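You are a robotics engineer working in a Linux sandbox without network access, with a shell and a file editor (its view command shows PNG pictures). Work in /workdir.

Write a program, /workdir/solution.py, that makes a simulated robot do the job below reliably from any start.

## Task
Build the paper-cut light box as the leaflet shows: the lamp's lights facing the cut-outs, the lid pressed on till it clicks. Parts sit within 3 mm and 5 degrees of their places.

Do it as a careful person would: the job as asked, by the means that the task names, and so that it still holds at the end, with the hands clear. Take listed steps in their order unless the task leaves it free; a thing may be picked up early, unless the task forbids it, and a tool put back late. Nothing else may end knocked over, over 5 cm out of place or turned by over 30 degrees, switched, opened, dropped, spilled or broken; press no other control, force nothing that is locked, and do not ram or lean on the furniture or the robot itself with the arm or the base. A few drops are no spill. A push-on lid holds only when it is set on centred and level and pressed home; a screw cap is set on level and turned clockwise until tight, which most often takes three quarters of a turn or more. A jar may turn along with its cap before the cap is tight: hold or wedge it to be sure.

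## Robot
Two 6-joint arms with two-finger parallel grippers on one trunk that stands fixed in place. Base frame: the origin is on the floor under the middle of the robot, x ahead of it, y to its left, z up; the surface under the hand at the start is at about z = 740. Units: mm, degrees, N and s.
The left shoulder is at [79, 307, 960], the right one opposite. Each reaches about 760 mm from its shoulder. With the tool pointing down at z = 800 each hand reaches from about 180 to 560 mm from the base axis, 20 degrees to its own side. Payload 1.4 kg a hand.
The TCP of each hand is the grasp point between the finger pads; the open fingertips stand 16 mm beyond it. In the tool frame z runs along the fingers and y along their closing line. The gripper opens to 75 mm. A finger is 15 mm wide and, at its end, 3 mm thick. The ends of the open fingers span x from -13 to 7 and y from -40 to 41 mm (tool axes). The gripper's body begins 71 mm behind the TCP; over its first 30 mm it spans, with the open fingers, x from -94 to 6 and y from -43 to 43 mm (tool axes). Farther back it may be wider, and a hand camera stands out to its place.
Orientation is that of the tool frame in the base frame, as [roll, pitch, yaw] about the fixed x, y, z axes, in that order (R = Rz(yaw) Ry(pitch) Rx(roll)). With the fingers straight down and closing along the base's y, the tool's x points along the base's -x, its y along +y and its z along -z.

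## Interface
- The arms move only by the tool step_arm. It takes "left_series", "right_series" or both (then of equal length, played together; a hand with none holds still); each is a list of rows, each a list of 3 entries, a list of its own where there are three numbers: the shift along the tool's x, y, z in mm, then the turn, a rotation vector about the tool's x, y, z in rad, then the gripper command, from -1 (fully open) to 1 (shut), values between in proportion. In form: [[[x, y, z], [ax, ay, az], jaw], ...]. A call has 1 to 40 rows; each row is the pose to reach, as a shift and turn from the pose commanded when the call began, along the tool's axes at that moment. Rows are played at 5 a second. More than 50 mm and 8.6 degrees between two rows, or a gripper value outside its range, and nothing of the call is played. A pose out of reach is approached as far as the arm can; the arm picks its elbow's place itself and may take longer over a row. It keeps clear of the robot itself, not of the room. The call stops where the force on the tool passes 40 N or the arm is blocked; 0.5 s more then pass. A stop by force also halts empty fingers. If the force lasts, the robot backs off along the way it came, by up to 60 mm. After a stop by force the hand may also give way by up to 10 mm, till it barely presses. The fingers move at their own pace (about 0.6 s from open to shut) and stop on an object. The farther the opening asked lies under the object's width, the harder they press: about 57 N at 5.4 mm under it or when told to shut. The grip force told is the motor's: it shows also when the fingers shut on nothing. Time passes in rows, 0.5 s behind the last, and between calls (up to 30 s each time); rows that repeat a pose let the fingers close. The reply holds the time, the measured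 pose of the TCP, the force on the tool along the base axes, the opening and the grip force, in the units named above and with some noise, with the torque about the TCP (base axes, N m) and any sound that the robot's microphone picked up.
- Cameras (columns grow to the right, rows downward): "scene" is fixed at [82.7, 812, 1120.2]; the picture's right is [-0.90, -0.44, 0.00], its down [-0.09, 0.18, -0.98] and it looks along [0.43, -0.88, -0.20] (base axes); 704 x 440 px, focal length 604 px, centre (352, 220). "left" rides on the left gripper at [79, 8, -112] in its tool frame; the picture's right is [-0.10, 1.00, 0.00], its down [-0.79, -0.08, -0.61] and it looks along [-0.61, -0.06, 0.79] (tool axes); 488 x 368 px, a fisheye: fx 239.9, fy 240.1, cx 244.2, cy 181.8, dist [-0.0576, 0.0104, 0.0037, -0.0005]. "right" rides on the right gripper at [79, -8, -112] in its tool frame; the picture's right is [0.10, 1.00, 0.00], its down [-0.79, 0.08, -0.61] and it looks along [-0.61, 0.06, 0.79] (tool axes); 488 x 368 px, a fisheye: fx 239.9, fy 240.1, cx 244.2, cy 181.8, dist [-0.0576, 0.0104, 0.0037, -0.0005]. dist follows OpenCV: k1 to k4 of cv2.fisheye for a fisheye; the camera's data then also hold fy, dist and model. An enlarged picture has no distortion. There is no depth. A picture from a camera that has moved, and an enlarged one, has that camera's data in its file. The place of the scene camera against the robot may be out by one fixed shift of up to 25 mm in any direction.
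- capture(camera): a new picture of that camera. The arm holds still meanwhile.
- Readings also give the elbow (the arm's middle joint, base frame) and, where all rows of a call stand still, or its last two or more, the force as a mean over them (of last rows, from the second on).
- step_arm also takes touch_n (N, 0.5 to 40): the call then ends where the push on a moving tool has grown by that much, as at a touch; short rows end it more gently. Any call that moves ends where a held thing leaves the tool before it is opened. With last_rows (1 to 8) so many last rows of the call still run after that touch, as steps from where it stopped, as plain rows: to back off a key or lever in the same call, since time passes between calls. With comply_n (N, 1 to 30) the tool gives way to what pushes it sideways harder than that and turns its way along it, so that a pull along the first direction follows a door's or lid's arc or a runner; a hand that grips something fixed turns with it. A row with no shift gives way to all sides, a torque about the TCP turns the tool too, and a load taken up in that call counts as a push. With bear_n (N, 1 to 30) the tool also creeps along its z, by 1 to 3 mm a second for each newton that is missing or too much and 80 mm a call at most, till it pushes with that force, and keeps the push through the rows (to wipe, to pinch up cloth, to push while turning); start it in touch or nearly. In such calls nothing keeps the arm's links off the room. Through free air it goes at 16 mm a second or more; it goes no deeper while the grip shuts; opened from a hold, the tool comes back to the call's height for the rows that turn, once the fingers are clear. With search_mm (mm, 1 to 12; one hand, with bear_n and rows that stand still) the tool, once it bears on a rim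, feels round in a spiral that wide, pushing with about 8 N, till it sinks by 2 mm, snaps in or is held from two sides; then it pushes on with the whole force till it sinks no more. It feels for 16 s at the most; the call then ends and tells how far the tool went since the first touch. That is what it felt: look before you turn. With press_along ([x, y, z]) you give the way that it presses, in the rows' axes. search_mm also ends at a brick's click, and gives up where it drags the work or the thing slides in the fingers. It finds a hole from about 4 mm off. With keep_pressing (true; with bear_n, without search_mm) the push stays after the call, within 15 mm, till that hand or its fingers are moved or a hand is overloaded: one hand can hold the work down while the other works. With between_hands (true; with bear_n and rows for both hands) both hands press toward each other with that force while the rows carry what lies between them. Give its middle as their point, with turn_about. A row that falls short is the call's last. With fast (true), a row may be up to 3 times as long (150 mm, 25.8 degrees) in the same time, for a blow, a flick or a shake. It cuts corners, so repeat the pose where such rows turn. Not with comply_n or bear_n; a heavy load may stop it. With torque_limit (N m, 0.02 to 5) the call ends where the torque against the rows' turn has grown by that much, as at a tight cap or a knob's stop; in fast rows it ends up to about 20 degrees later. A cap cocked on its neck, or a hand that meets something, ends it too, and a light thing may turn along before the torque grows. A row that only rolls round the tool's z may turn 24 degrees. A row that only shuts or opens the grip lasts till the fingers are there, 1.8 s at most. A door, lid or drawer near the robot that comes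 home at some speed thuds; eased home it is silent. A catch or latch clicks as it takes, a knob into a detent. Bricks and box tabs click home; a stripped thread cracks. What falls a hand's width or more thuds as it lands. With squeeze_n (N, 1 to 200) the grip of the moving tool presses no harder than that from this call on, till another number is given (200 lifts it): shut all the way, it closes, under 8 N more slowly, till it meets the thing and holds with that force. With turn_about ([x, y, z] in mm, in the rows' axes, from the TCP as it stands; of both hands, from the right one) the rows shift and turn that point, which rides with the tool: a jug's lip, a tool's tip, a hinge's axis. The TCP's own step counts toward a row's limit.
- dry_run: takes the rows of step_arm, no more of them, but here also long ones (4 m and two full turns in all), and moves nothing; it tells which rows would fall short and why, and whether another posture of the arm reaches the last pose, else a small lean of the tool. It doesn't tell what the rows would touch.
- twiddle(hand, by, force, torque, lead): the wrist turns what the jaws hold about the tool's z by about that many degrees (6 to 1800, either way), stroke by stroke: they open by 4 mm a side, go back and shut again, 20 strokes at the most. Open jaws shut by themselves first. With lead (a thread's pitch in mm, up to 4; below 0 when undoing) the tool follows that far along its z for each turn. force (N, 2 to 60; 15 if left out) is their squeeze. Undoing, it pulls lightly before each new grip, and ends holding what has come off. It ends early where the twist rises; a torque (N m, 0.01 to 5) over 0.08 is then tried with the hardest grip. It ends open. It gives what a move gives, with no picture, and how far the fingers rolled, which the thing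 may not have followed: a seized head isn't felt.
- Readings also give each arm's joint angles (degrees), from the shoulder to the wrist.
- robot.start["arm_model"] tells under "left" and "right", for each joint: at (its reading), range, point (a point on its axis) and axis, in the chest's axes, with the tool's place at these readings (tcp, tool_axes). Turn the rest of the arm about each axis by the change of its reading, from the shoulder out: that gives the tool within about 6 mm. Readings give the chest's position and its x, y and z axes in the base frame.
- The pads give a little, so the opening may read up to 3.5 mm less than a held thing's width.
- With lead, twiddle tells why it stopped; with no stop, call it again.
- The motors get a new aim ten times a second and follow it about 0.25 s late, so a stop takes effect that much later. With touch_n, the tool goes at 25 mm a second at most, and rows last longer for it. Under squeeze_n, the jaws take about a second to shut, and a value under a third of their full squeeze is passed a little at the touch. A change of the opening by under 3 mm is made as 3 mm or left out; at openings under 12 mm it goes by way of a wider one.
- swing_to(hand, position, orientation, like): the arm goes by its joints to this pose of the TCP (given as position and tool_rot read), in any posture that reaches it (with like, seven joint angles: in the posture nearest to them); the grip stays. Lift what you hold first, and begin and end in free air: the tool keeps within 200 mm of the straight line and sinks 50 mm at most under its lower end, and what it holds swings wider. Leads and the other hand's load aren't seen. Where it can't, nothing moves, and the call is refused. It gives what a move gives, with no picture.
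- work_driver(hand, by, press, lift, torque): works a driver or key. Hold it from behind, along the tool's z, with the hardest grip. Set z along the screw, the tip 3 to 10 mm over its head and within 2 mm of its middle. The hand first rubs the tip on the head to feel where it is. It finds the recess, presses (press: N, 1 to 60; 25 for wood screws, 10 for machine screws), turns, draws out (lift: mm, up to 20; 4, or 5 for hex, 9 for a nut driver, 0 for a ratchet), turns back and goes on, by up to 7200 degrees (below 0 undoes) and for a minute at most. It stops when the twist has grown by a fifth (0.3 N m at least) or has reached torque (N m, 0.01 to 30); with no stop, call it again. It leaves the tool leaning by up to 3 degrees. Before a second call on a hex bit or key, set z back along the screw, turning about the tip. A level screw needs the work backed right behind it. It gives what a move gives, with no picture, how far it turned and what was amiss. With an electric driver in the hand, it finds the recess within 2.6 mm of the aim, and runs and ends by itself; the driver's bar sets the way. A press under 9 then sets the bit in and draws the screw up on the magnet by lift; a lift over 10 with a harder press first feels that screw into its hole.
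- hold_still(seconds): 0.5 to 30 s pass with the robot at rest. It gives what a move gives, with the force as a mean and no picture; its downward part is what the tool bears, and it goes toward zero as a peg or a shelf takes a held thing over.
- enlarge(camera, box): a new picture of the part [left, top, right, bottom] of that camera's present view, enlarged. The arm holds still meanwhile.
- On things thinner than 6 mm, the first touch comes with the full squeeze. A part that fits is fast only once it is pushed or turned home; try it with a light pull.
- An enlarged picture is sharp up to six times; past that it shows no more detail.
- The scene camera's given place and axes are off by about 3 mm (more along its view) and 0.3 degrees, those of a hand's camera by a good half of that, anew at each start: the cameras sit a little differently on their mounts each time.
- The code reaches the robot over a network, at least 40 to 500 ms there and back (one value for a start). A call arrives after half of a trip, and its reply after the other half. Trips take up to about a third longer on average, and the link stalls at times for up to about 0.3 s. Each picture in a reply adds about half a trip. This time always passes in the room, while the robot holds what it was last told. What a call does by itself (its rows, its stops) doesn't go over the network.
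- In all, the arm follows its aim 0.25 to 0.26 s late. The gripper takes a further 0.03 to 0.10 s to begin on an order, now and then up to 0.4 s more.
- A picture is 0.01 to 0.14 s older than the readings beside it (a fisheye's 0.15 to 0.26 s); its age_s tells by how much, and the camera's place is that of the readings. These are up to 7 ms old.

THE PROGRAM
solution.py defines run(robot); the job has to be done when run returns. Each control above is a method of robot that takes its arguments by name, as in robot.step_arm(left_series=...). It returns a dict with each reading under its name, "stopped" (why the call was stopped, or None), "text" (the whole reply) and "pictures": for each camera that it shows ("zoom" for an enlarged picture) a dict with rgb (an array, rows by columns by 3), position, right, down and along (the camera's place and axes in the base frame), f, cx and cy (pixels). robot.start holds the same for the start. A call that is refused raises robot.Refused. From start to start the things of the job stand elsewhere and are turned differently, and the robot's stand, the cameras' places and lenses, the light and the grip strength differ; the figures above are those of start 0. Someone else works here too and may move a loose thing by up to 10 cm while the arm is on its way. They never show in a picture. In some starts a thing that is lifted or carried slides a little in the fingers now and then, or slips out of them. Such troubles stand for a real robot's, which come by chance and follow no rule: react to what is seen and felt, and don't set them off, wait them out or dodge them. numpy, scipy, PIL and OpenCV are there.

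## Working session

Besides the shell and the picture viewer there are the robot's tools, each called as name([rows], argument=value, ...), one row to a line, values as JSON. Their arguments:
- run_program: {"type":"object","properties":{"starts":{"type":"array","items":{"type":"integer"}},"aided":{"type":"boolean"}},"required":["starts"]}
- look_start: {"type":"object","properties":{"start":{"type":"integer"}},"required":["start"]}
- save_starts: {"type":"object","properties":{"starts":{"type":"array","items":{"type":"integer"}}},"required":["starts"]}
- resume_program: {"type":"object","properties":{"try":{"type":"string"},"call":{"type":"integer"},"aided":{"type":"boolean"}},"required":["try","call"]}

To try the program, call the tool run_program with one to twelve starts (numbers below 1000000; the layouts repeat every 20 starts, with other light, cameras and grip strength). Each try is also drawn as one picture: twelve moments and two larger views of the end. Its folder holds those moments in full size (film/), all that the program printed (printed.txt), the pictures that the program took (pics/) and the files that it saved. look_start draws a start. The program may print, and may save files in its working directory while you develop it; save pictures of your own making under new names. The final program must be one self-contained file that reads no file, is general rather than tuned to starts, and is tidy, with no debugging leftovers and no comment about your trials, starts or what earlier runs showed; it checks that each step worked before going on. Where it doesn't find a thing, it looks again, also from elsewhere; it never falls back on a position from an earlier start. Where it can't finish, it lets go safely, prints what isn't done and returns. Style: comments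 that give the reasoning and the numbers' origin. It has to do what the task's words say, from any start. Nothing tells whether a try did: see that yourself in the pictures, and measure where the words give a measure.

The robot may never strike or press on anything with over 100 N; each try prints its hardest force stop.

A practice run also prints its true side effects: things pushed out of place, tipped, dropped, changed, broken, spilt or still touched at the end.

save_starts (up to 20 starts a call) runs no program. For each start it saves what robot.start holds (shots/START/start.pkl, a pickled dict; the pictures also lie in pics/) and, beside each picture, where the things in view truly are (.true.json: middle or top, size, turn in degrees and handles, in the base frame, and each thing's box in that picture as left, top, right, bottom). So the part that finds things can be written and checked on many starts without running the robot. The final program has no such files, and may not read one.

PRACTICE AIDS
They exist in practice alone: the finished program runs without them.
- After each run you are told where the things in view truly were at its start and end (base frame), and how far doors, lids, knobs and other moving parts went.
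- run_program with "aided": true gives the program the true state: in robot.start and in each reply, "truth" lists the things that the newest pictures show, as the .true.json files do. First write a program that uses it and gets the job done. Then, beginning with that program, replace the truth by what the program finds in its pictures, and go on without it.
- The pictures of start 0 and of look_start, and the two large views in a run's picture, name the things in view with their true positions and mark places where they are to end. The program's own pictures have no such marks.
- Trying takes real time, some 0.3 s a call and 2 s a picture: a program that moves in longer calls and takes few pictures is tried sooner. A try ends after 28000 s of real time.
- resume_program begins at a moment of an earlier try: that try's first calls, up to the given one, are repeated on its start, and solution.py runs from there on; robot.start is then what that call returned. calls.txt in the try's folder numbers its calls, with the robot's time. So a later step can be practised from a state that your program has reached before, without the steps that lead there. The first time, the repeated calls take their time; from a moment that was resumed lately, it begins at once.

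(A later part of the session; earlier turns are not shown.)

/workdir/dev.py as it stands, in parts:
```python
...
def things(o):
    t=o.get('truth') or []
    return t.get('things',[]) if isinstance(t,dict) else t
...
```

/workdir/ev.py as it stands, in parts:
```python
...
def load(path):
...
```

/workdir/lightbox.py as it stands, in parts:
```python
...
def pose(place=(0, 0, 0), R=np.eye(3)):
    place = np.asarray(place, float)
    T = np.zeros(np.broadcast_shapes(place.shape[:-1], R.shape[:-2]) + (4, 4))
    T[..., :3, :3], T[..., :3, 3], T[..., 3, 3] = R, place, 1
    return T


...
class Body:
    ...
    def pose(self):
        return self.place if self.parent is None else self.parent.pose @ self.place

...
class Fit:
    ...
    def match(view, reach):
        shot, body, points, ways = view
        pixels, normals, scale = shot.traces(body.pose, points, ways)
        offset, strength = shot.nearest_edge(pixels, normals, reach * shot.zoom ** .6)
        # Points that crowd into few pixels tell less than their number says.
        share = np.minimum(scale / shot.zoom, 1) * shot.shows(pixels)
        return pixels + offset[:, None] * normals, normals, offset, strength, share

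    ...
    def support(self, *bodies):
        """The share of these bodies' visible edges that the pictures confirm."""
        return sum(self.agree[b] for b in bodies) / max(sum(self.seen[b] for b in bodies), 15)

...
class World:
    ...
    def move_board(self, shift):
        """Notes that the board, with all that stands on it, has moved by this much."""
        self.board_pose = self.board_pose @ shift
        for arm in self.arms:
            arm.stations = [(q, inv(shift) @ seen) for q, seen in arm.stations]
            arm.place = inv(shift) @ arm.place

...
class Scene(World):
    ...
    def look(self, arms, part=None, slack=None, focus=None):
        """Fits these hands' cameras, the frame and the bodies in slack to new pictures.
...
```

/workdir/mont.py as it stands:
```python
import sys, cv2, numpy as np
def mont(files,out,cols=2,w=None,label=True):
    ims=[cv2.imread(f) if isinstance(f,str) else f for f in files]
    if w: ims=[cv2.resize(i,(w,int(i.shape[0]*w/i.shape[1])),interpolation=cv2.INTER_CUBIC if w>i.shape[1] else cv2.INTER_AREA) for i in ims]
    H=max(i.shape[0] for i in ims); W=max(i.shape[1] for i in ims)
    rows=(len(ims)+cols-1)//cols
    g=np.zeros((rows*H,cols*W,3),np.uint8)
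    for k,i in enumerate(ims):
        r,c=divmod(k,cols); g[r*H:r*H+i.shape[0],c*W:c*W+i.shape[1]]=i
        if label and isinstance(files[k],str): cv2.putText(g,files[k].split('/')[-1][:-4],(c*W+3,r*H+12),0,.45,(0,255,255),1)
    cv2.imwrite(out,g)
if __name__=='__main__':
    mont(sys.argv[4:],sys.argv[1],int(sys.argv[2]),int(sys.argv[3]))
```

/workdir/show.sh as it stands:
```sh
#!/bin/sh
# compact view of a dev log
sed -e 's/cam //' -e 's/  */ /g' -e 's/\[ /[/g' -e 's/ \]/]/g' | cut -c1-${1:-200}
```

run_program(starts=[501,502,505,507,508,509,510,511,512,513,518,519], aided=true)

```text
start 501: the program ran to its end; ended at 1005 s after 311 calls; force stops 0; side effects: none; picture: runs/022_start501/film.png
truly, at the start (base frame, mm): snowman cut-out middle [440.0, -250.0, 798.0], turned -90.0 degrees; fir tree cut-out middle [330.0, 200.0, 798.0], turned -90.0 degrees; village cut-out middle [330.0, -250.0, 798.0], turned -90.0 degrees; mountain cut-out middle [520.0, 200.0, 798.0], turned -90.0 degrees; night sky cut-out middle [425.0, 200.0, 798.0], turned -90.0 degrees; battery lamp panel middle [535.0, -250.0, 797.0], turned -90.0 degrees; light box lid middle [320.0, -85.0, 767.0], turned -161.0 degrees; light box frame middle [480.0, -25.0, 806.0], turned -90.0 degrees; light box board middle [420.0, -25.0, 753.0], turned -90.0 degrees
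truly, at the end (base frame, mm): snowman cut-out middle [445.0, -25.0, 806.0], turned -90.0 degrees; fir tree cut-out middle [458.0, -24.0, 806.0], turned -90.0 degrees; village cut-out middle [471.0, -25.0, 806.0], turned -90.0 degrees; mountain cut-out middle [484.0, -24.0, 806.0], turned -90.0 degrees; light box lid middle [480.0, -25.0, 877.0], turned -90.0 degrees
FAULT 0
END time 1978 calls 311
fails 0 big 2

start 502: the program ran to its end; ended at 1051 s after 349 calls; force stops 0; side effects: none; picture: runs/022_start502/film.png
truly, at the start (base frame, mm): snowman cut-out middle [440.0, -150.0, 798.0], turned -90.0 degrees; fir tree cut-out middle [330.0, 300.0, 798.0], turned -90.0 degrees; village cut-out middle [330.0, -150.0, 798.0], turned -90.0 degrees; mountain cut-out middle [520.0, 300.0, 798.0], turned -90.0 degrees; night sky cut-out middle [425.0, 300.0, 798.0], turned -90.0 degrees; battery lamp panel middle [535.0, -150.0, 797.0], turned -90.0 degrees; light box lid middle [313.0, 58.0, 767.0], turned 91.0 degrees; light box frame middle [480.0, 75.0, 806.0], turned -90.0 degrees; light box board middle [420.0, 75.0, 753.0], turned -90.0 degrees; light box leaflet middle [719.0, 131.0, 873.0], turned -81.0 degrees
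truly, at the end (base frame, mm): snowman cut-out middle [445.0, 76.0, 806.0], turned -91.0 degrees; fir tree cut-out middle [458.0, 75.0, 806.0], turned -90.0 degrees; village cut-out middle [471.0, 75.0, 806.0], turned -90.0 degrees; mountain cut-out middle [484.0, 75.0, 806.0], turned -90.0 degrees; light box lid middle [480.0, 76.0, 877.0], turned 90.0 degrees
FAULT 2
END time 2003 calls 349
fails 0 big 4

start 505: the program ran to its end; ended at 828 s after 238 calls; force stops 0; side effects: none; picture: runs/022_start505/film.png
truly, at the start (base frame, mm): snowman cut-out middle [390.0, -250.0, 798.0], turned -90.0 degrees; fir tree cut-out middle [280.0, 200.0, 798.0], turned -90.0 degrees; village cut-out middle [280.0, -250.0, 798.0], turned -90.0 degrees; mountain cut-out middle [470.0, 200.0, 798.0], turned -90.0 degrees; night sky cut-out middle [375.0, 200.0, 798.0], turned -90.0 degrees; battery lamp panel middle [485.0, -250.0, 797.0], turned -90.0 degrees; light box lid middle [290.0, -25.0, 767.0], turned -90.0 degrees; light box frame middle [430.0, -25.0, 806.0], turned -90.0 degrees; light box board middle [370.0, -25.0, 753.0], turned -90.0 degrees; light box leaflet middle [661.0, -55.0, 873.0], turned -91.0 degrees
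truly, at the end (base frame, mm): snowman cut-out middle [393.0, -25.0, 806.0], turned -90.0 degrees; fir tree cut-out middle [406.0, -25.0, 806.0], turned -90.0 degrees; village cut-out middle [263.0, -302.0, 766.0], turned -107.0 degrees; mountain cut-out middle [470.0, 200.0, 798.0], turned -90.0 degrees; night sky cut-out middle [375.0, 200.0, 798.0], turned -90.0 degrees; battery lamp panel middle [485.0, -250.0, 797.0], turned -90.0 degrees; light box lid middle [290.0, -25.0, 767.0], turned -90.0 degrees
FAULT 5
Trying again, because the village is not seen over the frame.
Trying again, because the fingers missed the village.
Trying again, because the fingers missed the village.
Trying again, because the fingers missed the village.
Not fitted: village, mountain, night sky, lamp, lid, because the fingers missed the village.
END time 1556 calls 238
fails 1 big 4

start 507: the program ran to its end; ended at 991 s after 344 calls; force stops 0; side effects: none; picture: runs/022_start507/film.png
truly, at the start (base frame, mm): snowman cut-out middle [390.0, -150.0, 798.0], turned -90.0 degrees; fir tree cut-out middle [280.0, 300.0, 798.0], turned -90.0 degrees; village cut-out middle [280.0, -150.0, 798.0], turned -90.0 degrees; mountain cut-out middle [470.0, 300.0, 798.0], turned -90.0 degrees; night sky cut-out middle [375.0, 300.0, 798.0], turned -90.0 degrees; battery lamp panel middle [485.0, -150.0, 797.0], turned -90.0 degrees; light box lid middle [269.0, 87.0, 767.0], turned 58.0 degrees; light box frame middle [430.0, 75.0, 806.0], turned -90.0 degrees; light box board middle [370.0, 75.0, 753.0], turned -90.0 degrees; light box leaflet middle [681.0, 80.0, 873.0], turned -101.0 degrees
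truly, at the end (base frame, mm): snowman cut-out middle [386.0, 158.0, 806.0], turned -74.0 degrees; fir tree cut-out middle [398.0, 162.0, 806.0], turned -74.0 degrees; village cut-out middle [411.0, 165.0, 806.0], turned -74.0 degrees; mountain cut-out middle [423.0, 168.0, 806.0], turned -74.0 degrees; light box lid middle [419.0, 167.0, 877.0], turned 106.0 degrees; light box frame middle [419.0, 167.0, 806.0], turned -74.0 degrees
FAULT 3
END time 2076 calls 344
fails 0 big 4

start 508: the program ran to its end; ended at 971 s after 376 calls; force stops 0; side effects: none; picture: runs/022_start508/film.png
truly, at the start (base frame, mm): snowman cut-out middle [440.0, -200.0, 798.0], turned -90.0 degrees; fir tree cut-out middle [330.0, 250.0, 798.0], turned -90.0 degrees; village cut-out middle [330.0, -200.0, 798.0], turned -90.0 degrees; mountain cut-out middle [520.0, 250.0, 798.0], turned -90.0 degrees; night sky cut-out middle [425.0, 250.0, 798.0], turned -90.0 degrees; battery lamp panel middle [535.0, -200.0, 797.0], turned -90.0 degrees; light box lid middle [316.0, 4.0, 767.0], turned 171.0 degrees; light box board middle [420.0, 25.0, 753.0], turned -90.0 degrees; light box frame middle [480.0, 25.0, 806.0], turned -90.0 degrees
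truly, at the end (base frame, mm): snowman cut-out middle [444.0, 23.0, 806.0], turned -89.0 degrees; fir tree cut-out middle [457.0, 23.0, 806.0], turned -89.0 degrees; village cut-out middle [470.0, 23.0, 806.0], turned -89.0 degrees; mountain cut-out middle [483.0, 24.0, 806.0], turned -89.0 degrees; light box lid middle [479.0, 23.0, 877.0], turned 91.0 degrees
FAULT 4
END time 2030 calls 376
fails 1 big 6

start 509: the program ran to its end; ended at 1006 s after 339 calls; force stops 0; side effects: none; picture: runs/022_start509/film.png
truly, at the start (base frame, mm): snowman cut-out middle [390.0, -200.0, 798.0], turned -90.0 degrees; fir tree cut-out middle [280.0, 250.0, 798.0], turned -90.0 degrees; village cut-out middle [280.0, -200.0, 798.0], turned -90.0 degrees; mountain cut-out middle [470.0, 250.0, 798.0], turned -90.0 degrees; night sky cut-out middle [375.0, 250.0, 798.0], turned -90.0 degrees; battery lamp panel middle [485.0, -200.0, 797.0], turned -90.0 degrees; light box lid middle [290.0, 25.0, 767.0], turned -90.0 degrees; light box frame middle [430.0, 25.0, 806.0], turned -90.0 degrees; light box board middle [370.0, 25.0, 753.0], turned -90.0 degrees
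truly, at the end (base frame, mm): snowman cut-out middle [395.0, 25.0, 806.0], turned -90.0 degrees; fir tree cut-out middle [408.0, 24.0, 806.0], turned -90.0 degrees; village cut-out middle [421.0, 25.0, 806.0], turned -90.0 degrees; mountain cut-out middle [434.0, 26.0, 806.0], turned -90.0 degrees; light box lid middle [430.0, 25.0, 877.0], turned -90.0 degrees
FAULT 8
Trying again, because the fir tree slipped out of the fingers.
END time 1912 calls 339
fails 0 big 2

start 510: the program ran to its end; ended at 1058 s after 353 calls; force stops 0; side effects: none; picture: runs/022_start510/film.png
truly, at the start (base frame, mm): snowman cut-out middle [340.0, -250.0, 798.0], turned -90.0 degrees; fir tree cut-out middle [230.0, 200.0, 798.0], turned -90.0 degrees; village cut-out middle [230.0, -250.0, 798.0], turned -90.0 degrees; mountain cut-out middle [420.0, 200.0, 798.0], turned -90.0 degrees; night sky cut-out middle [325.0, 200.0, 798.0], turned -90.0 degrees; battery lamp panel middle [435.0, -250.0, 797.0], turned -90.0 degrees; light box lid middle [240.0, -25.0, 767.0], turned -90.0 degrees; light box frame middle [380.0, -25.0, 806.0], turned -90.0 degrees; light box board middle [320.0, -25.0, 753.0], turned -90.0 degrees; light box leaflet middle [630.0, -91.0, 873.0], turned -86.0 degrees
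truly, at the end (base frame, mm): snowman cut-out middle [346.0, -27.0, 806.0], turned -89.0 degrees; fir tree cut-out middle [359.0, -26.0, 806.0], turned -89.0 degrees; light box lid middle [380.0, -26.0, 877.0], turned -89.0 degrees
FAULT 7
Trying again, because the lamp slipped out of the fingers.
END time 2023 calls 353
fails 0 big 3

start 511: the program ran to its end; ended at 1038 s after 359 calls; force stops 0; side effects: none; picture: runs/022_start511/film.png
truly, at the start (base frame, mm): snowman cut-out middle [390.0, -200.0, 798.0], turned -90.0 degrees; fir tree cut-out middle [280.0, 250.0, 798.0], turned -90.0 degrees; village cut-out middle [280.0, -200.0, 798.0], turned -90.0 degrees; mountain cut-out middle [470.0, 250.0, 798.0], turned -90.0 degrees; night sky cut-out middle [375.0, 250.0, 798.0], turned -90.0 degrees; battery lamp panel middle [485.0, -200.0, 797.0], turned -90.0 degrees; light box lid middle [290.0, 25.0, 767.0], turned -90.0 degrees; light box frame middle [430.0, 25.0, 806.0], turned -90.0 degrees; light box board middle [370.0, 25.0, 753.0], turned -90.0 degrees; light box leaflet middle [681.0, -46.0, 873.0], turned -83.0 degrees
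truly, at the end (base frame, mm): snowman cut-out middle [395.0, 26.0, 806.0], turned -90.0 degrees; fir tree cut-out middle [407.0, 26.0, 806.0], turned -90.0 degrees; village cut-out middle [421.0, 25.0, 806.0], turned -90.0 degrees; mountain cut-out middle [434.0, 26.0, 806.0], turned -90.0 degrees; light box lid middle [430.0, 25.0, 877.0], turned -90.0 degrees
Trying again, because the lamp slipped out of the fingers.
FAULT 10
END time 1960 calls 359
fails 1 big 1

start 512: the program ran to its end; ended at 1131 s after 418 calls; force stops 0; side effects: none; picture: runs/022_start512/film.png
truly, at the start (base frame, mm): snowman cut-out middle [390.0, -250.0, 798.0], turned -90.0 degrees; fir tree cut-out middle [280.0, 200.0, 798.0], turned -90.0 degrees; village cut-out middle [280.0, -250.0, 798.0], turned -90.0 degrees; mountain cut-out middle [470.0, 200.0, 798.0], turned -90.0 degrees; night sky cut-out middle [375.0, 200.0, 798.0], turned -90.0 degrees; battery lamp panel middle [485.0, -250.0, 797.0], turned -90.0 degrees; light box lid middle [296.0, 29.0, 767.0], turned -76.0 degrees; light box frame middle [430.0, -25.0, 806.0], turned -90.0 degrees; light box board middle [370.0, -25.0, 753.0], turned -90.0 degrees; light box leaflet middle [637.0, 80.0, 873.0], turned -89.0 degrees
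truly, at the end (base frame, mm): snowman cut-out middle [396.0, -26.0, 806.0], turned -90.0 degrees; fir tree cut-out middle [409.0, -25.0, 806.0], turned -90.0 degrees; village cut-out middle [422.0, -25.0, 806.0], turned -90.0 degrees; mountain cut-out middle [435.0, -25.0, 806.0], turned -90.0 degrees; light box lid middle [431.0, -25.0, 877.0], turned -90.0 degrees
FAULT 9
END time 2141 calls 418
fails 1 big 2

start 513: the program ran to its end; ended at 998 s after 315 calls; force stops 0; side effects: none; picture: runs/022_start513/film.png
truly, at the start (base frame, mm): snowman cut-out middle [390.0, -200.0, 798.0], turned -90.0 degrees; fir tree cut-out middle [280.0, 250.0, 798.0], turned -90.0 degrees; village cut-out middle [280.0, -200.0, 798.0], turned -90.0 degrees; mountain cut-out middle [470.0, 250.0, 798.0], turned -90.0 degrees; night sky cut-out middle [375.0, 250.0, 798.0], turned -90.0 degrees; battery lamp panel middle [485.0, -200.0, 797.0], turned -90.0 degrees; light box lid middle [290.0, 25.0, 767.0], turned -90.0 degrees; light box frame middle [430.0, 25.0, 806.0], turned -90.0 degrees; light box board middle [370.0, 25.0, 753.0], turned -90.0 degrees; light box leaflet middle [659.0, 60.0, 873.0], turned -85.0 degrees
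truly, at the end (base frame, mm): snowman cut-out middle [395.0, 26.0, 806.0], turned -90.0 degrees; fir tree cut-out middle [407.0, 25.0, 806.0], turned -90.0 degrees; village cut-out middle [421.0, 25.0, 806.0], turned -90.0 degrees; mountain cut-out middle [434.0, 25.0, 806.0], turned -90.0 degrees; light box lid middle [430.0, 25.0, 877.0], turned -90.0 degrees
FAULT 1
END time 1971 calls 315
fails 0 big 1

start 518: the program ran to its end; ended at 1077 s after 350 calls; force stops 0; side effects: none; picture: runs/022_start518/film.png
truly, at the start (base frame, mm): snowman cut-out middle [390.0, -200.0, 798.0], turned -90.0 degrees; fir tree cut-out middle [280.0, 250.0, 798.0], turned -90.0 degrees; village cut-out middle [280.0, -200.0, 798.0], turned -90.0 degrees; mountain cut-out middle [470.0, 250.0, 798.0], turned -90.0 degrees; night sky cut-out middle [375.0, 250.0, 798.0], turned -90.0 degrees; battery lamp panel middle [485.0, -200.0, 797.0], turned -90.0 degrees; light box lid middle [278.0, 59.0, 767.0], turned -144.0 degrees; light box frame middle [430.0, 25.0, 806.0], turned -90.0 degrees; light box board middle [370.0, 25.0, 753.0], turned -90.0 degrees
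truly, at the end (base frame, mm): snowman cut-out middle [395.0, 25.0, 806.0], turned -90.0 degrees; fir tree cut-out middle [408.0, 25.0, 806.0], turned -90.0 degrees; village cut-out middle [421.0, 26.0, 806.0], turned -90.0 degrees; mountain cut-out middle [434.0, 26.0, 806.0], turned -90.0 degrees; light box lid middle [430.0, 25.0, 877.0], turned -90.0 degrees
FAULT 6
Trying again, because the lid slipped out of the fingers.
END time 1997 calls 350
fails 0 big 0

start 519: the program ran to its end; ended at 472 s after 145 calls; force stops 0; side effects: glow board is still touched; glow green is still touched; picture: runs/022_start519/film.png
truly, at the start (base frame, mm): snowman cut-out middle [390.0, -300.0, 798.0], turned -90.0 degrees; fir tree cut-out middle [280.0, 150.0, 798.0], turned -90.0 degrees; village cut-out middle [280.0, -300.0, 798.0], turned -90.0 degrees; mountain cut-out middle [470.0, 150.0, 798.0], turned -90.0 degrees; night sky cut-out middle [375.0, 150.0, 798.0], turned -90.0 degrees; battery lamp panel middle [485.0, -300.0, 797.0], turned -90.0 degrees; light box lid middle [275.0, -119.0, 767.0], turned -98.0 degrees; light box frame middle [430.0, -75.0, 806.0], turned -90.0 degrees; light box board middle [370.0, -75.0, 753.0], turned -90.0 degrees
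truly, at the end (base frame, mm): snowman cut-out middle [354.0, -78.0, 806.0], turned -84.0 degrees; fir tree cut-out middle [214.0, 130.0, 798.0], turned -84.0 degrees; village cut-out middle [260.0, -315.0, 798.0], turned -84.0 degrees; mountain cut-out middle [404.0, 153.0, 798.0], turned -84.0 degrees; night sky cut-out middle [309.0, 141.0, 798.0], turned -84.0 degrees; battery lamp panel middle [467.0, -292.0, 797.0], turned -84.0 degrees; light box lid middle [240.0, -135.0, 767.0], turned -92.0 degrees; light box frame middle [388.0, -75.0, 806.0], turned -84.0 degrees; light box board middle [328.0, -81.0, 753.0], turned -84.0 degrees; light box leaflet middle [686.0, -54.0, 873.0], turned -80.0 degrees
Trying again, because the holders are not to be seen.
Trying again, because the fingers missed the board.
Not fitted: fir tree, village, mountain, night sky, lamp, lid, because the left arm cannot draw back.
Trying again, because the left arm cannot draw back.
Trying again, because the left arm cannot draw back.
Trying again, because the left arm cannot draw back.
Trying again, because the left arm cannot draw back.
Not tidied up, because the left arm cannot draw back.
END time 921 calls 145
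fails 2 big 1
```

```bash
cd /workdir; echo 507; grep -n -E "^==|FAULT|mat |FAIL" runs/022_start507/dev.txt | ./show.sh 120; grep -E "lr " runs/022_start507/dev.txt | sed -e 's/anc.*//' | ./show.sh 100 | head -12; echo 505;  grep -A22 FAULT runs/022_start505/dev.txt | ./show.sh 170; echo 519; grep -A30 FAULT runs/022_start519/dev.txt | ./show.sh 170
```

```text
507
2: mat lid True [-100.9 11.9 0. -0. -0. -32.5]
4:== snowman t=119 c8 right th 68.0 low tcp [0. -4.8 97.]
6: mat frame True [58.2 6.8 -0. 0. -0. 2.1]
16: mat frame False [58.9 2.9 -0. 0. 0. 2.3]
27:== fir tree t=499 c52 left th -40.0 top tcp [0. 30.3 103.3]
43:== village t=805 c88 right th 68.0 low tcp [-0. -24.8 97.]
59:== mountain t=1065 c127 left th -32.0 low tcp [-0. -1.5 99.6]
77:== night sky t=1351 c177 left th -40.0 top tcp [0. 20.3 103.3]
95:== lamp t=1571 c216 right th 68.0 low tcp [-0. -34.8 95.]
103:FAULT 3
105: mat frame False [-11.9 -0.3 -0. 0. -0. 0.3]
108: mat frame False [-10.8 -1.8 -0. 0. -0. -0.5]
111: mat frame True [49.7 92.4 0. 0. -0. 16.]
113: mat frame True [50.2 92.6 0. 0. -0. 15.9]
128:== lid t=1959 c299 left th -0.9 low tcp [-3. 0.5 35.3]
 [1 c8] lr brd 0.78 frm 0.67 [60.4 -0.7 0.1] 
 [5 c25] lr brd 0.73 frm 0.79 [59.8 0.4 -0.] 
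 [6 c31] lr brd 0.71 frm 0.80 [59.9 -0.5 0.] 
 [7 c37] lr brd 0.70 frm 0.80 [60. -0.4 -0.] 
 [8 c43] lr brd 0.67 frm 0.74 [60. -1.8 -0.] 
 [9 c46] lr brd 0.73 frm 0.81 [59.7 -1.8 -0.1] 
 [10 c52] lr brd 0.64 frm 0.78 [60.1 -0.5 -0.] 
 [14 c69] lr brd 0.74 frm 0.82 [60.4 0.1 0.1] 
 [15 c75] lr brd 0.76 frm 0.80 [60.2 -0.1 0.1] 
 [16 c79] lr brd 0.71 frm 0.77 [60.3 0.3 0.2] 
 [17 c82] lr brd 0.75 frm 0.75 [60.1 0.1 0.2] 
 [18 c88] lr brd 0.75 frm 0.80 [60.3 -0.5 0.1] 
505
FAULT 5
== village t=664 c81 right th 24.0 low tcp [0. 3.5 100.6]
 [18 c84] r brd 0.77 frm 0.46 [60.1 -0.3 -0.] anc [451] part 0.71/154 at [-90.2 -285. 0. 0. -0. 0.2] th 24.6 low tcp [-6.5 6.8 131.1] n [-0.5 -0.5] w 38.0
 settle 2.2->0.3 in 1 
 search village 0.44
 [19 c87] r brd 0.77 frm 0.45 [59.9 -0. -0.1] anc [412] part 0.43/169 at [-90.5 -285.3 0. 0. 0.5 -0.] th 23.8 low tcp [-0.2 3.5 116.2] n [0.2 -0.3] w 38.0
 settle 1.0->0.3 in 2 
 search village 0.44
 [20 c91] r brd 0.77 frm 0.45 [59.6 0.2 -0.1] anc [409] part 0.44/178 at [-90.8 -284.9 0. 0. 0.3 -0.2] th 24.3 low tcp [0.2 3.9 99.6] n [0.2 0.4] w 38.0
 settle 0.6->0.6 in 0 
 grip right 0 -> 1.4 c92
 search village 0.37
 [21 c102] lr brd 0.83 frm 0.82 [60.3 -1.7 0.1] anc [678, 1189] part 0.46/399 seat [0.4 69. 143.6 28.1 1.4 0.] th -3.6 top tcp [-3.2 -11.4 110.] n [0.4 1.9] w 1.4 ERR [0.
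 search village 0.48
 [22 c110] lr brd 0.78 frm 0.82 [58.1 -1.4 0.1] anc [1070, 1365] part 0.56/383 seat [64.6 37. 79.8 -0. -8.3 -1.] th 2.9 low tcp [-3.6 -12.7 114.3] n [1. 2.1] w 1.4 ERR [0
 search village 0.43
 [23 c116] lr brd 0.82 frm 0.84 [57.9 -1.7 0.1] anc [1137, 1318] part 0.48/473 seat [53.9 60.6 147.1 10.8 -9.2 0.3] th 0.8 low tcp [-3.5 -15.5 117.5] n [1. 2.2] w 1.4 ERR
 [24 c122] lr brd 0.81 frm 0.80 [58.2 -1.5 0.1] anc [896, 1330] part 0.52/447 seat [58.4 51.2 114.6 4.7 -7.8 -0.2] th 3.2 low tcp [-3.5 -18.8 112.7] n [1.2 2.2] w 1.4 ERR
Trying again, because the village is not seen over the frame.
 [25 c125] r brd 0.82 frm 0.44 [58.2 -1.5 0.] anc [317] part 0.81/81 at [-79.4 -280.7 36.8 1.4 -1.7 -0.] th 2.2 low tcp [-3.7 -15.6 112.7] n [1.1 2.2] w 1.4
 settle 14.6->14.7 in 6 [[0.3, 1.5, 0.4, 0.5, -2.1, -0.1], [0.7, 1.0, 1.5, 1.1, 1.6, 0.8]]
 [26 c132] r brd 0.80 frm 0.43 [58.1 -1.4 0.] anc [293] part 0.77/87 at [-78.5 -292.4 30.4 -2.5 -0.7 -0.5] th 3.1 low tcp [-3.6 -18.3 112.] n [1. 2.1] w 1.4
 settle 15.9->15.0 in 6 [[0.8, 1.8, 1.0, 0.7, -3.9, -0.1], [0.6, 0.8, 1.5, 1.2, 1.6, 0.8]]
519
FAULT 11
 board moved [20. 60. 0. 0. 0. 0.]
== fir tree t=427 c46 left th -56.0 low tcp [-0. -6.7 94.9]
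 search fir tree 0.43
 [10 c49] l brd 0.25 frm 0.45 [60. -0.7 0.2] anc [221] part 0.43/103 at [-89.9 225.6 -0. -0. -0.2 -0.1] th -55.6 low tcp [13.5 -1.5 130.3] n [-0.1 4.1] w 38.1
 settle 1.8->0.6 in 1 
 search frame 0.34
 mat frame False [60. -0.7 -0. 0. -0. 0.2]
 search fir tree 0.26
 [11 c52] l brd 0.32 frm 0.35 [59.9 -0.7 0.2] anc [177] part 0.25/93 at [-89.9 225.6 -0. -0. 1.1 -0.1] th -55.8 low tcp [-5.1 5.2 109.5] n [4.1 0.5] w 38.1
 FAIL close_in
 [12 c56] l brd 0.35 frm 0.42 [59.9 -0.7 0.2] anc [273]
 mat fir tree True [-209. 121. 2.3 -0. 1.1 0.8]
== fir tree t=526 c56 None
== slide to 35 c56
 search frame 0.00
 search board 0.18
 [13 c59] l brd 0.29 frm 0.00 [59.9 -0.7 0.2] anc [49]
 settle 2.0->0.5 in 1 
 search frame 0.09
 search board 0.31
 [14 c62] l brd 0.30 frm 0.09 [59.9 -0.7 0.2] anc [75]
 settle 0.4->0.4 in 0 
 search frame 0.00
 search board 0.33
 [15 c64] l brd 0.34 frm 0.00 [59.9 -0.7 0.2] anc [74]
 settle 2.3->0.7 in 2 
 grip left 0 -> 0.0 c67
 grip left 58.8 -> 58.9 c68
Trying again, because the fingers missed the board.
 [16 c77] lr brd 0.37 frm 0.43 [59.9 0.2 0.6] anc [334, 373]
```

```bash
cd /workdir && cat > t49.py <<'EOF'
import re,glob,collections,numpy as np
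np.set_printoptions(precision=2,suppress=True,linewidth=200)
S=collections.defaultdict(list)
for d in sorted(glob.glob('runs/02[012]_*')+glob.glob('runs/01[89]_*')):
    if d.endswith(('022_start505','022_start519','022_start508')): continue
    key=None
    try: L=open(d+'/dev.txt').read().split('\n')
    except: continue
    for l in L:
        m=re.match(r'== (\w+)',l)
        if m: key=m[1]
        m=re.search(r'\] ([lr]) brd ([\d.]+) frm ([\d.]+).*anc \[(\d+)\](?: part ([\d.]+)/(\d+))?',l)
        if m and (m[5] or key=='slide'): S[key].append((float(m[2]),float(m[5] or 0),float(m[6] or 0),int(m[4]),d[5:]))
for k,v in S.items():
    a=np.array([x[:4] for x in v]); print(k,len(a),'brd',np.percentile(a[:,0],[0,1,5,25,50]),'part',np.percentile(a[:,1],[0,1,5,25,50]),'seen',np.percentile(a[:,2],[0,5,50]))
    print('   ',sorted(v)[:3])
EOF
python t49.py
```

```text
slide 181 brd [0.2  0.34 0.58 0.71 0.76] part [0. 0. 0. 0. 0.] seen [0. 0. 0.]
    [(0.2, 0.0, 0.0, 226, '021_start404'), (0.27, 0.0, 0.0, 107, '018_start203'), (0.36, 0.0, 0.0, 115, '021_start404')]
snowman 135 brd [0.37 0.38 0.43 0.59 0.65] part [0.41 0.44 0.5  0.58 0.66] seen [ 69.   73.7 109. ]
    [(0.37, 0.44, 110.0, 394, '022_start511'), (0.38, 0.44, 116.0, 384, '022_start507'), (0.39, 0.65, 108.0, 402, '020_start309')]
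fir 144 brd [0.   0.   0.56 0.74 0.78] part [0.03 0.05 0.53 0.65 0.72] seen [ 55.   68.3 142. ]
    [(0.0, 0.24, 88.0, 324, '018_start213'), (0.0, 0.89, 90.0, 0, '018_start213'), (0.01, 0.2, 68.0, 358, '018_start213')]
village 132 brd [0.53 0.61 0.64 0.71 0.77] part [0.52 0.53 0.56 0.65 0.76] seen [ 72.    75.55 109.  ]
    [(0.53, 0.61, 80.0, 269, '022_start507'), (0.61, 0.52, 100.0, 266, '022_start507'), (0.61, 0.58, 108.0, 162, '018_start205')]
mountain 129 brd [0.61 0.61 0.69 0.77 0.81] part [0.49 0.53 0.53 0.67 0.72] seen [ 61.   72.4 107. ]
    [(0.61, 0.53, 83.0, 289, '021_start430'), (0.61, 0.53, 102.0, 270, '020_start316'), (0.62, 0.67, 98.0, 307, '020_start300')]
night 129 brd [0.57 0.59 0.66 0.74 0.78] part [0.52 0.53 0.57 0.77 0.85] seen [50.  62.8 92. ]
    [(0.57, 0.79, 75.0, 269, '020_start316'), (0.59, 0.73, 68.0, 266, '020_start316'), (0.6, 0.61, 81.0, 238, '018_start205')]
lamp 138 brd [0.34 0.45 0.58 0.68 0.76] part [0.51 0.53 0.57 0.7  0.83] seen [21. 41. 85.]
    [(0.34, 0.54, 61.0, 151, '020_start311'), (0.45, 0.56, 62.0, 150, '020_start313'), (0.46, 0.83, 54.0, 139, '022_start507')]
lid 158 brd [0.49 0.52 0.59 0.67 0.72] part [0.18 0.67 0.72 0.82 0.87] seen [ 97.   120.85 147.  ]
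    [(0.49, 0.8, 157.0, 374, '018_start200'), (0.51, 0.8, 130.0, 477, '018_start205'), (0.53, 0.83, 151.0, 321, '018_start200')]
```

```bash
cd /workdir && for s in 022_start511 022_start507 020_start309; do grep -A9 "== snowman" runs/$s/dev.txt | head -12 | ./show.sh 170; done; python - <<'EOF'
import cv2,numpy as np
ims=[np.hstack([cv2.imread(f'runs/{s}/fits/{n:03d}.jpg')[:368] for n in (2,3,4)]) for s in ('022_start511','022_start507')]
cv2.imwrite('/tmp/v.png',np.vstack(ims))
EOF
```

```text
== snowman t=150 c8 right th 60.0 low tcp [0. -3.9 94.]
 search snowman 0.45
 [2 c11] r brd 0.51 frm 0.77 [59.9 -0.4 -0.2] anc [432] part 0.46/96 at [19.9 -224.1 0. -0. 1.2 0.6] th 60.3 low tcp [3. -4.7 128.9] n [1.1 1.7] w 38.1
 settle 0.8->0.8 in 0 
 [3 c13] r brd 0.49 frm 0.64 [59.7 -0.3 -0.2] anc [406] part 0.50/96 at [20. -224. 0. -0. 1. 0.6] th 60.1 low tcp [-0.2 -3.6 109.4] n [0.2 0.2] w 38.1
 settle 0.9->0.9 in 0 
 search snowman 0.42
 [4 c15] r brd 0.37 frm 0.78 [59.7 -0.2 -0.2] anc [394] part 0.44/110 at [20.4 -223.4 0. -0. 0.9 0.6] th 59.8 low tcp [-0.3 -3.6 93.3] n [-0.9 -0.6] w 38.1
 settle 0.4->0.4 in 0 
 grip right 0 -> 1.2 c16
== snowman t=119 c8 right th 68.0 low tcp [0. -4.8 97.]
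 search frame 0.31
 mat frame True [58.2 6.8 -0. 0. -0. 2.1]
 [2 c11] r brd 0.62 frm 0.94 [58.2 6.9 2.1] anc [391] part 0.63/73 at [20.2 -225. -0. 0. 0.5 -0.] th 68.1 low tcp [-4. -2.5 129.7] n [0.7 0.3] w 38.0
 settle 0.8->0.8 in 0 
 [3 c13] r brd 0.42 frm 0.94 [58.1 6.9 2.1] anc [374] part 0.52/95 at [20.1 -225. -0. 0. 0. -0.1] th 67.9 low tcp [0.3 -6.2 111.3] n [-1.1 -0.3] w 38.0
 settle 0.4->0.4 in 0 
 search snowman 0.46
 [4 c15] r brd 0.38 frm 0.94 [58.1 6.9 2.1] anc [384] part 0.44/116 at [20.3 -224.5 -0.1 0. -0.4 -0.3] th 67.9 low tcp [0.7 -6.6 97.5] n [-0.8 -0.3] w 38.0
 settle 1.1->0.5 in 1 
== snowman t=90 c8 right th 60.0 low tcp [0. -3.9 94.]
 search snowman 0.48
 [2 c11] r brd 0.64 frm 0.47 [60. -0.6 -0.1] anc [411] part 0.62/97 at [20.1 -226.1 -0. 0. -0.3 -0.5] th 60.2 low tcp [2.9 -4.4 125.9] n [1.1 0.2] w 38.0
 settle 0.3->0.3 in 0 
 [3 c13] r brd 0.60 frm 0.36 [59.9 -0.6 -0.1] anc [401] part 0.63/94 at [20. -226.4 -0. 0. -0.2 -0.6] th 60.1 low tcp [0. -3.9 108.9] n [-0.2 -0.] w 38.0
 settle 1.3->0.3 in 1 
 [4 c16] r brd 0.39 frm 0.62 [59.7 -0.5 -0.1] anc [402] part 0.65/108 at [19.7 -226.4 -0. 0. 0.1 -0.7] th 60.2 low tcp [-0.3 -2.8 94.] n [0.4 -0.1] w 38.0
 settle 0.5->0.5 in 0 
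 grip right 0 -> 1.0 c17
 [5 c25] lr brd 0.81 frm 0.83 [60. -0.5 0.] anc [645, 454] part 0.65/484 seat [1.9 -1.4 133.7 -0.4 0.2 -0.4] th 60.3 low tcp [-0. -2.3 93.8] n [-0. -0.1] w 1.0 ERR [0. 0.
```

View /tmp/v.png

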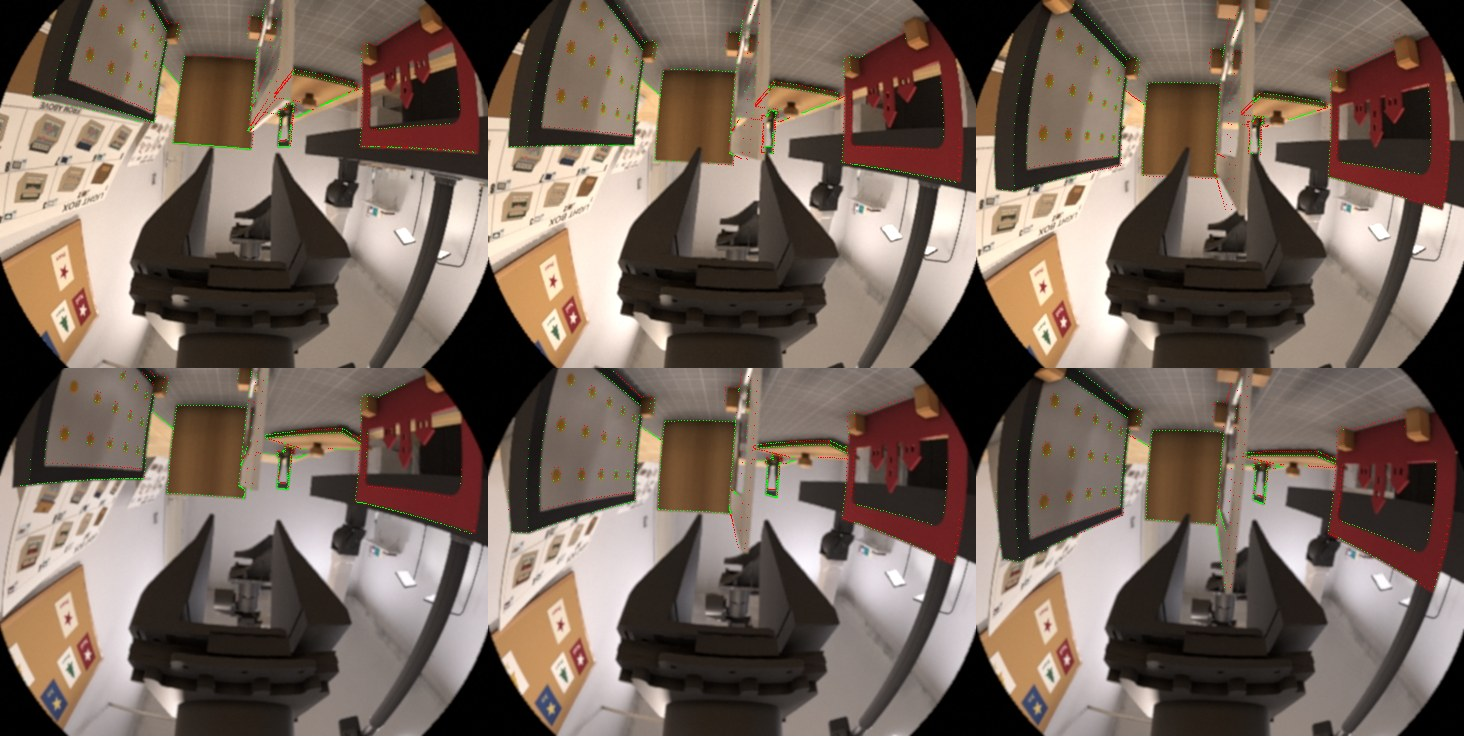

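```bash
cd /workdir && cat > t50.py <<'EOF'
from ev import *
rg=np.random.default_rng(0)
for s in sys.argv[1:]:
    good=[];bad=[]
    for p in sorted(glob.glob(f'runs/020_start{s}/pre/*.pkl')):
        j,arms,part,slack,focus,T=load(p)
        if len(arms)!=1 or part is None: continue
        f=j.look(arms,part,slack,focus); good.append(f.support(*j.bodies))
        if rg.random()<.3:
            j,arms,part,slack,focus,T=load(p); true=arms[0].pose; a=rg.uniform(0,6.3)
            j.move_board(pose([50*np.cos(a),50*np.sin(a),0])); f=j.look(arms,part,slack,focus)
            if norm(gap(true,arms[0].pose)[:3])>15: bad.append(f.support(*j.bodies))
    print(s,'good',np.sort(good)[:6],np.median(good).round(2),'bad',np.sort(bad)[::-1],flush=True)
EOF
(python t50.py 300 307 309 310 > /tmp/a.txt &); timeout 560 python t50.py 311 315 316 318; sleep 10; cat /tmp/a.txt
```

```text
311 good [0.59 0.59 0.6  0.61 0.61 0.63] 0.68 bad [0.41 0.33 0.31 0.31 0.29 0.27 0.24]
315 good [0.56 0.58 0.58 0.62 0.62 0.63] 0.71 bad [0.43 0.39 0.37 0.33 0.32 0.28 0.26 0.19]
316 good [0.51 0.55 0.56 0.57 0.57 0.58] 0.69 bad [0.55 0.37 0.31 0.28 0.26]
318 good [0.63 0.65 0.65 0.67 0.67 0.67] 0.69 bad [0.46 0.41 0.4  0.37 0.36 0.35 0.3 ]
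300 good [0.56 0.57 0.58 0.58 0.59 0.6 ] 0.65 bad [0.51 0.45 0.4  0.33 0.28 0.27 0.25 0.24]
307 good [0.64 0.65 0.66 0.66 0.68 0.68] 0.74 bad [0.57 0.55 0.38 0.37 0.31 0.29 0.29]
309 good [0.54 0.55 0.56 0.57 0.59 0.6 ] 0.72 bad [0.63 0.28 0.24 0.18]
```

```bash
cd /workdir && tail -42 runs/022_start519/dev.txt | ./show.sh 170; tail -12 runs/022_start519/calls.txt | cut -c1-200
```

```text
 settle 4.3->0.7 in 1 
 search frame 0.00
 search board 0.24
 [23 c107] l brd 0.24 frm 0.00 [58.3 -0.1 0.4] anc [52]
 FAIL close_in
Trying again, because the holders are not to be seen.
 [24 c115] lr brd 0.31 frm 0.47 [58.9 -1.1 0.4] anc [416, 341]
== fir tree t=836 c119 None
== slide to 35 c119
 [25 c122] l brd 0.81 frm 0.81 [58.9 -1. 0.4] anc [353]
 TEXT 125 left hand out of reach, approached as far as the arm can: row 7 (row 7: the arm would meet the robot's body; short by 5.0 mm and 1.0 degrees)
 TEXT 126 left hand out of reach, approached as far as the arm can: row 1 (row 1: the arm would meet the robot's body; short by 32.0 mm and 6.0 degrees)
 settle 37.5->29.7 in 3 [[2.0, 2.6, 2.7, 4.0, 4.0, -3.9], [0.7, 2.1, 1.5, 1.4, 1.6, 1.2]]
 [26 c127] l brd 0.53 frm 0.64 [58.9 -1.1 0.4] anc [232]
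 TEXT 128 left hand out of reach, approached as far as the arm can: row 1 (row 1: the arm would meet the robot's body; short by 40.0 mm and 8.0 degrees)
 TEXT 129 left hand out of reach, approached as far as the arm can: row 1 (row 1: the arm would meet the robot's body; short by 41.0 mm and 7.0 degrees)
 TEXT 130 left hand out of reach, approached as far as the arm can: row 1 (row 1: the arm would meet the robot's body; short by 43.0 mm and 7.0 degrees)
 TEXT 131 left hand out of reach, approached as far as the arm can: row 1 (row 1: the arm would meet the robot's body; short by 40.0 mm and 7.0 degrees)
 settle 36.7->36.3 in 3 [[2.0, 2.6, 2.7, 4.0, 4.0, -3.9], [0.7, 2.1, 1.5, 1.4, 1.6, 1.2]]
 [27 c132] l brd 0.55 frm 0.68 [59. -1.1 0.4] anc [234]
 TEXT 133 left hand out of reach, approached as far as the arm can: row 1 (row 1: the arm would meet the robot's body; short by 41.0 mm and 7.0 degrees)
 TEXT 134 left hand out of reach, approached as far as the arm can: row 1 (row 1: the arm would meet the robot's body; short by 40.0 mm and 7.0 degrees)
 TEXT 135 left hand out of reach, approached as far as the arm can: row 1 (row 1: the arm would meet the robot's body; short by 41.0 mm and 7.0 degrees)
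 TEXT 136 left hand out of reach, approached as far as the arm can: row 1 (row 1: the arm would meet the robot's body; short by 39.0 mm and 7.0 degrees)
 settle 37.1->36.7 in 3 [[2.0, 2.6, 2.7, 4.0, 4.0, -3.9], [0.7, 2.1, 1.5, 1.4, 1.6, 1.2]]
 grip left 0 -> 0.0 c137
 grip left 58.8 -> 58.6 c138
 TEXT 139 left hand out of reach, approached as far as the arm can: row 1 (row 1: the arm would meet the robot's body; short by 31.0 mm and 6.0 degrees)
Trying again, because the fingers missed the board.
 TEXT 140 left hand out of reach, approached as far as the arm can: row 1 (row 1: the arm would meet the robot's body; short by 25.0 mm and 5.0 degrees)
Not fitted: fir tree, village, mountain, night sky, lamp, lid, because the left arm cannot draw back.
 TEXT 141 left hand out of reach, approached as far as the arm can: row 1 (row 1: the arm would meet the robot's body; short by 29.0 mm and 6.0 degrees)
Trying again, because the left arm cannot draw back.
 TEXT 142 left hand out of reach, approached as far as the arm can: row 1 (row 1: the arm would meet the robot's body; short by 18.0 mm and 4.0 degrees)
Trying again, because the left arm cannot draw back.
 TEXT 143 left hand out of reach, approached as far as the arm can: row 1 (row 1: the arm would meet the robot's body; short by 16.0 mm and 4.0 degrees)
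Trying again, because the left arm cannot draw back.
 TEXT 144 left hand out of reach, approached as far as the arm can: row 1 (row 1: the arm would meet the robot's body; short by 26.0 mm and 5.0 degrees)
Trying again, because the left arm cannot draw back.
 TEXT 145 left hand out of reach, approached as far as the arm can: row 1 (row 1: the arm would meet the robot's body; short by 25.0 mm and 5.0 degrees)
Not tidied up, because the left arm cannot draw back.
END time 921 calls 145
134 457.9 s step_arm
135 458.7 s step_arm
136 459.6 s step_arm
137 461.6 s step_arm
138 463.6 s step_arm
139 464.4 s step_arm
140 465.6 s step_arm
141 466.9 s step_arm
142 468.3 s step_arm
143 469.4 s step_arm
144 470.7 s step_arm
145 471.8 s step_arm
```

View /workdir/runs/022_start519/film.png

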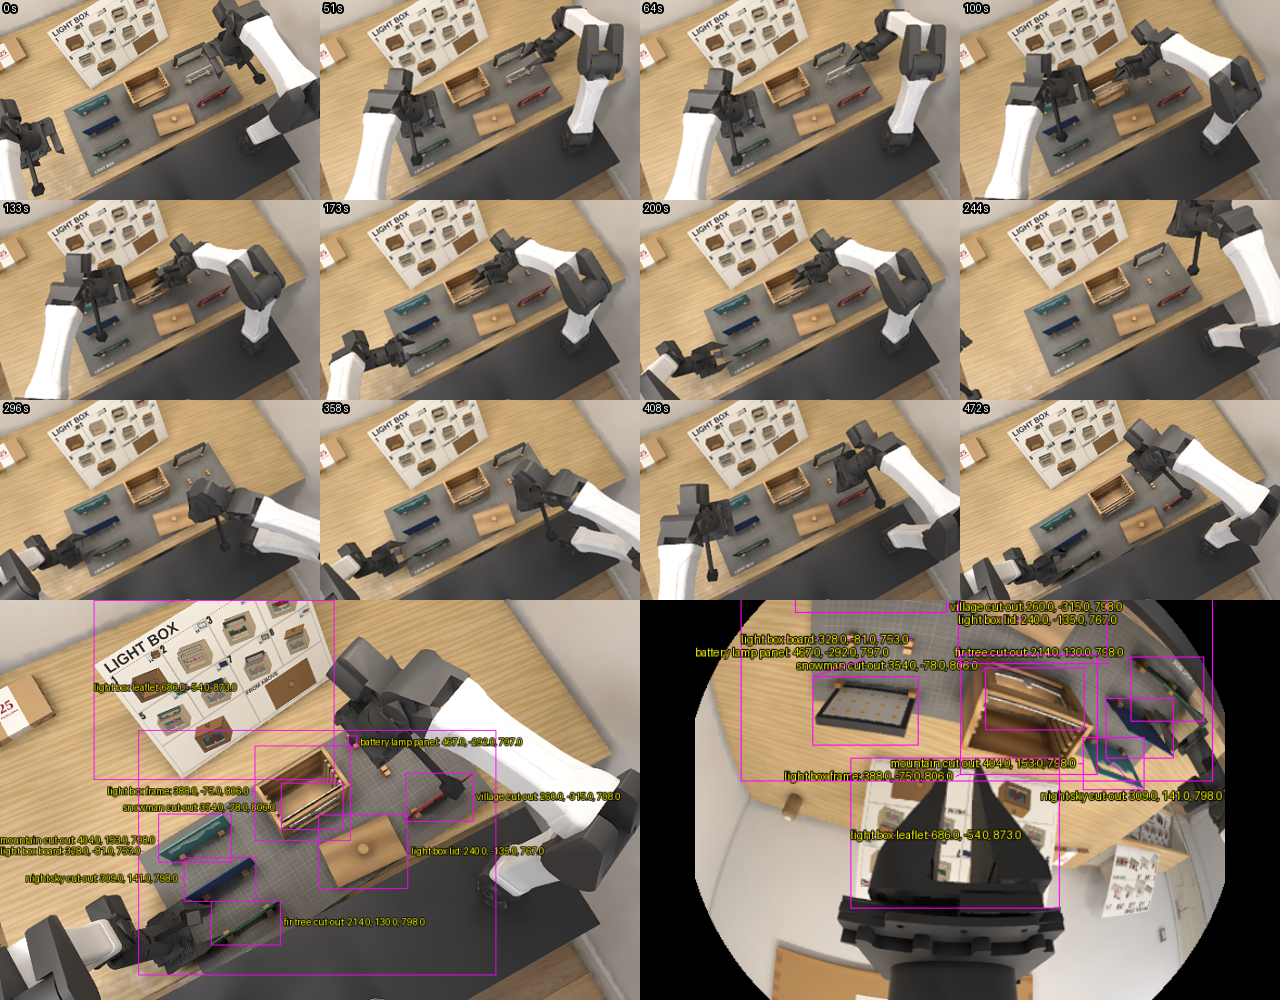

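```bash
cd /workdir && python - <<'EOF'
from dev import *
L=pickle.load(open('runs/022_start519/log.pkl','rb'))
for i in range(119,128):
    n,k,o=L[i]
    print(i,n,len(k.get('left_series',[])),o.get('left_position'),o.get('left_tool_rot'),o.get('left_joint angles'),o.get('left_wrist_force'),o.get('stopped'), [l for l in o['text'].split('\n') if 'reach' in l or 'posture' in l or 'elbow' in l.lower() and ':' not in l])
    if n=='step_arm' and 'left_series' in k: print('    last row',np.round(k['left_series'][-1][0],1),np.degrees(k['left_series'][-1][1]).round(1))
    for t in things(o):
        if 'board' in t['name']: print('   ',t['centre'],t['yaw'])
EOF
grep -l "robot's body" runs/0*/dev.txt | head -20
```

```text
119 capture 0 None None None None None []
    [370.0, -75.0, 753.0] -90.0
120 step_arm 40 [311.3, 205.0, 853.6] [-167.7, -26.5, -110.8] [-4.9, 10.6, 0.0, 134.3, 34.9, 61.0, 67.3] [2.6, 0.0, 6.4] None []
    last row [ 77.4  28.3 173.4] [ 13.2  25.7 -89.5]
    [370.0, -75.0, 753.0] -90.0
121 step_arm 23 [324.3, 200.9, 826.0] [-170.0, -36.1, -92.1] [-8.0, 16.1, 0.0, 143.0, 16.0, 53.0, 84.7] [6.9, 6.5, 7.5] None []
    last row [-7.5 14.8 36.6] [  1.9   4.6 -16.6]
    [370.0, -75.0, 753.0] -90.0
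122 capture 0 None None None None None []
    [370.0, -75.0, 753.0] -90.0
123 step_arm 11 [322.1, 196.5, 819.9] [-171.2, -39.4, -91.2] [-8.4, 19.5, 0.0, 143.4, 13.7, 49.9, 84.8] [7.3, 9.9, 24.6] None []
    last row [-17.7  28.   23.7] [-5.7 -2.4 -0.2]
    [370.0, -75.0, 753.0] -90.0
124 step_arm 10 [322.3, 195.8, 818.6] [-170.7, -40.3, -91.4] [-8.6, 20.1, 0.0, 143.7, 12.5, 49.0, 84.8] [15.2, 7.9, 22.0] None []
    last row [-0.7 18.2  4. ] [-2.3  0.6  0.1]
    [370.0, -75.0, 753.0] -90.0
125 step_arm 10 [313.1, 192.8, 814.1] [-172.7, -42.2, -90.0] [-8.9, 21.7, 0.0, 144.9, 11.7, 47.4, 84.5] [19.0, 8.4, 26.1] None ["left hand out of reach, approached as far as the arm can: row 7 (row 7: the arm would meet the robot's body; short by 5.0 mm and 1.0 degrees)"]
    last row [ 1.4 11.2  3.2] [-1.5  1.2  0. ]
    [366.0, -76.0, 753.0] -89.0
126 step_arm 14 [312.8, 192.6, 813.9] [-172.9, -42.3, -89.9] [-8.9, 21.8, 0.0, 144.9, 11.7, 47.3, 84.6] [17.8, 7.4, 26.0] None ["left hand out of reach, approached as far as the arm can: row 1 (row 1: the arm would meet the robot's body; short by 32.0 mm and 6.0 degrees)"]
    last row [-32.2  90.2  12.4] [-19.4 -12.9   1.4]
    [366.0, -76.0, 753.0] -89.0
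127 capture 0 None None None None None []
    [366.0, -76.0, 753.0] -89.0
runs/018_start213/dev.txt
runs/022_start519/dev.txt
```

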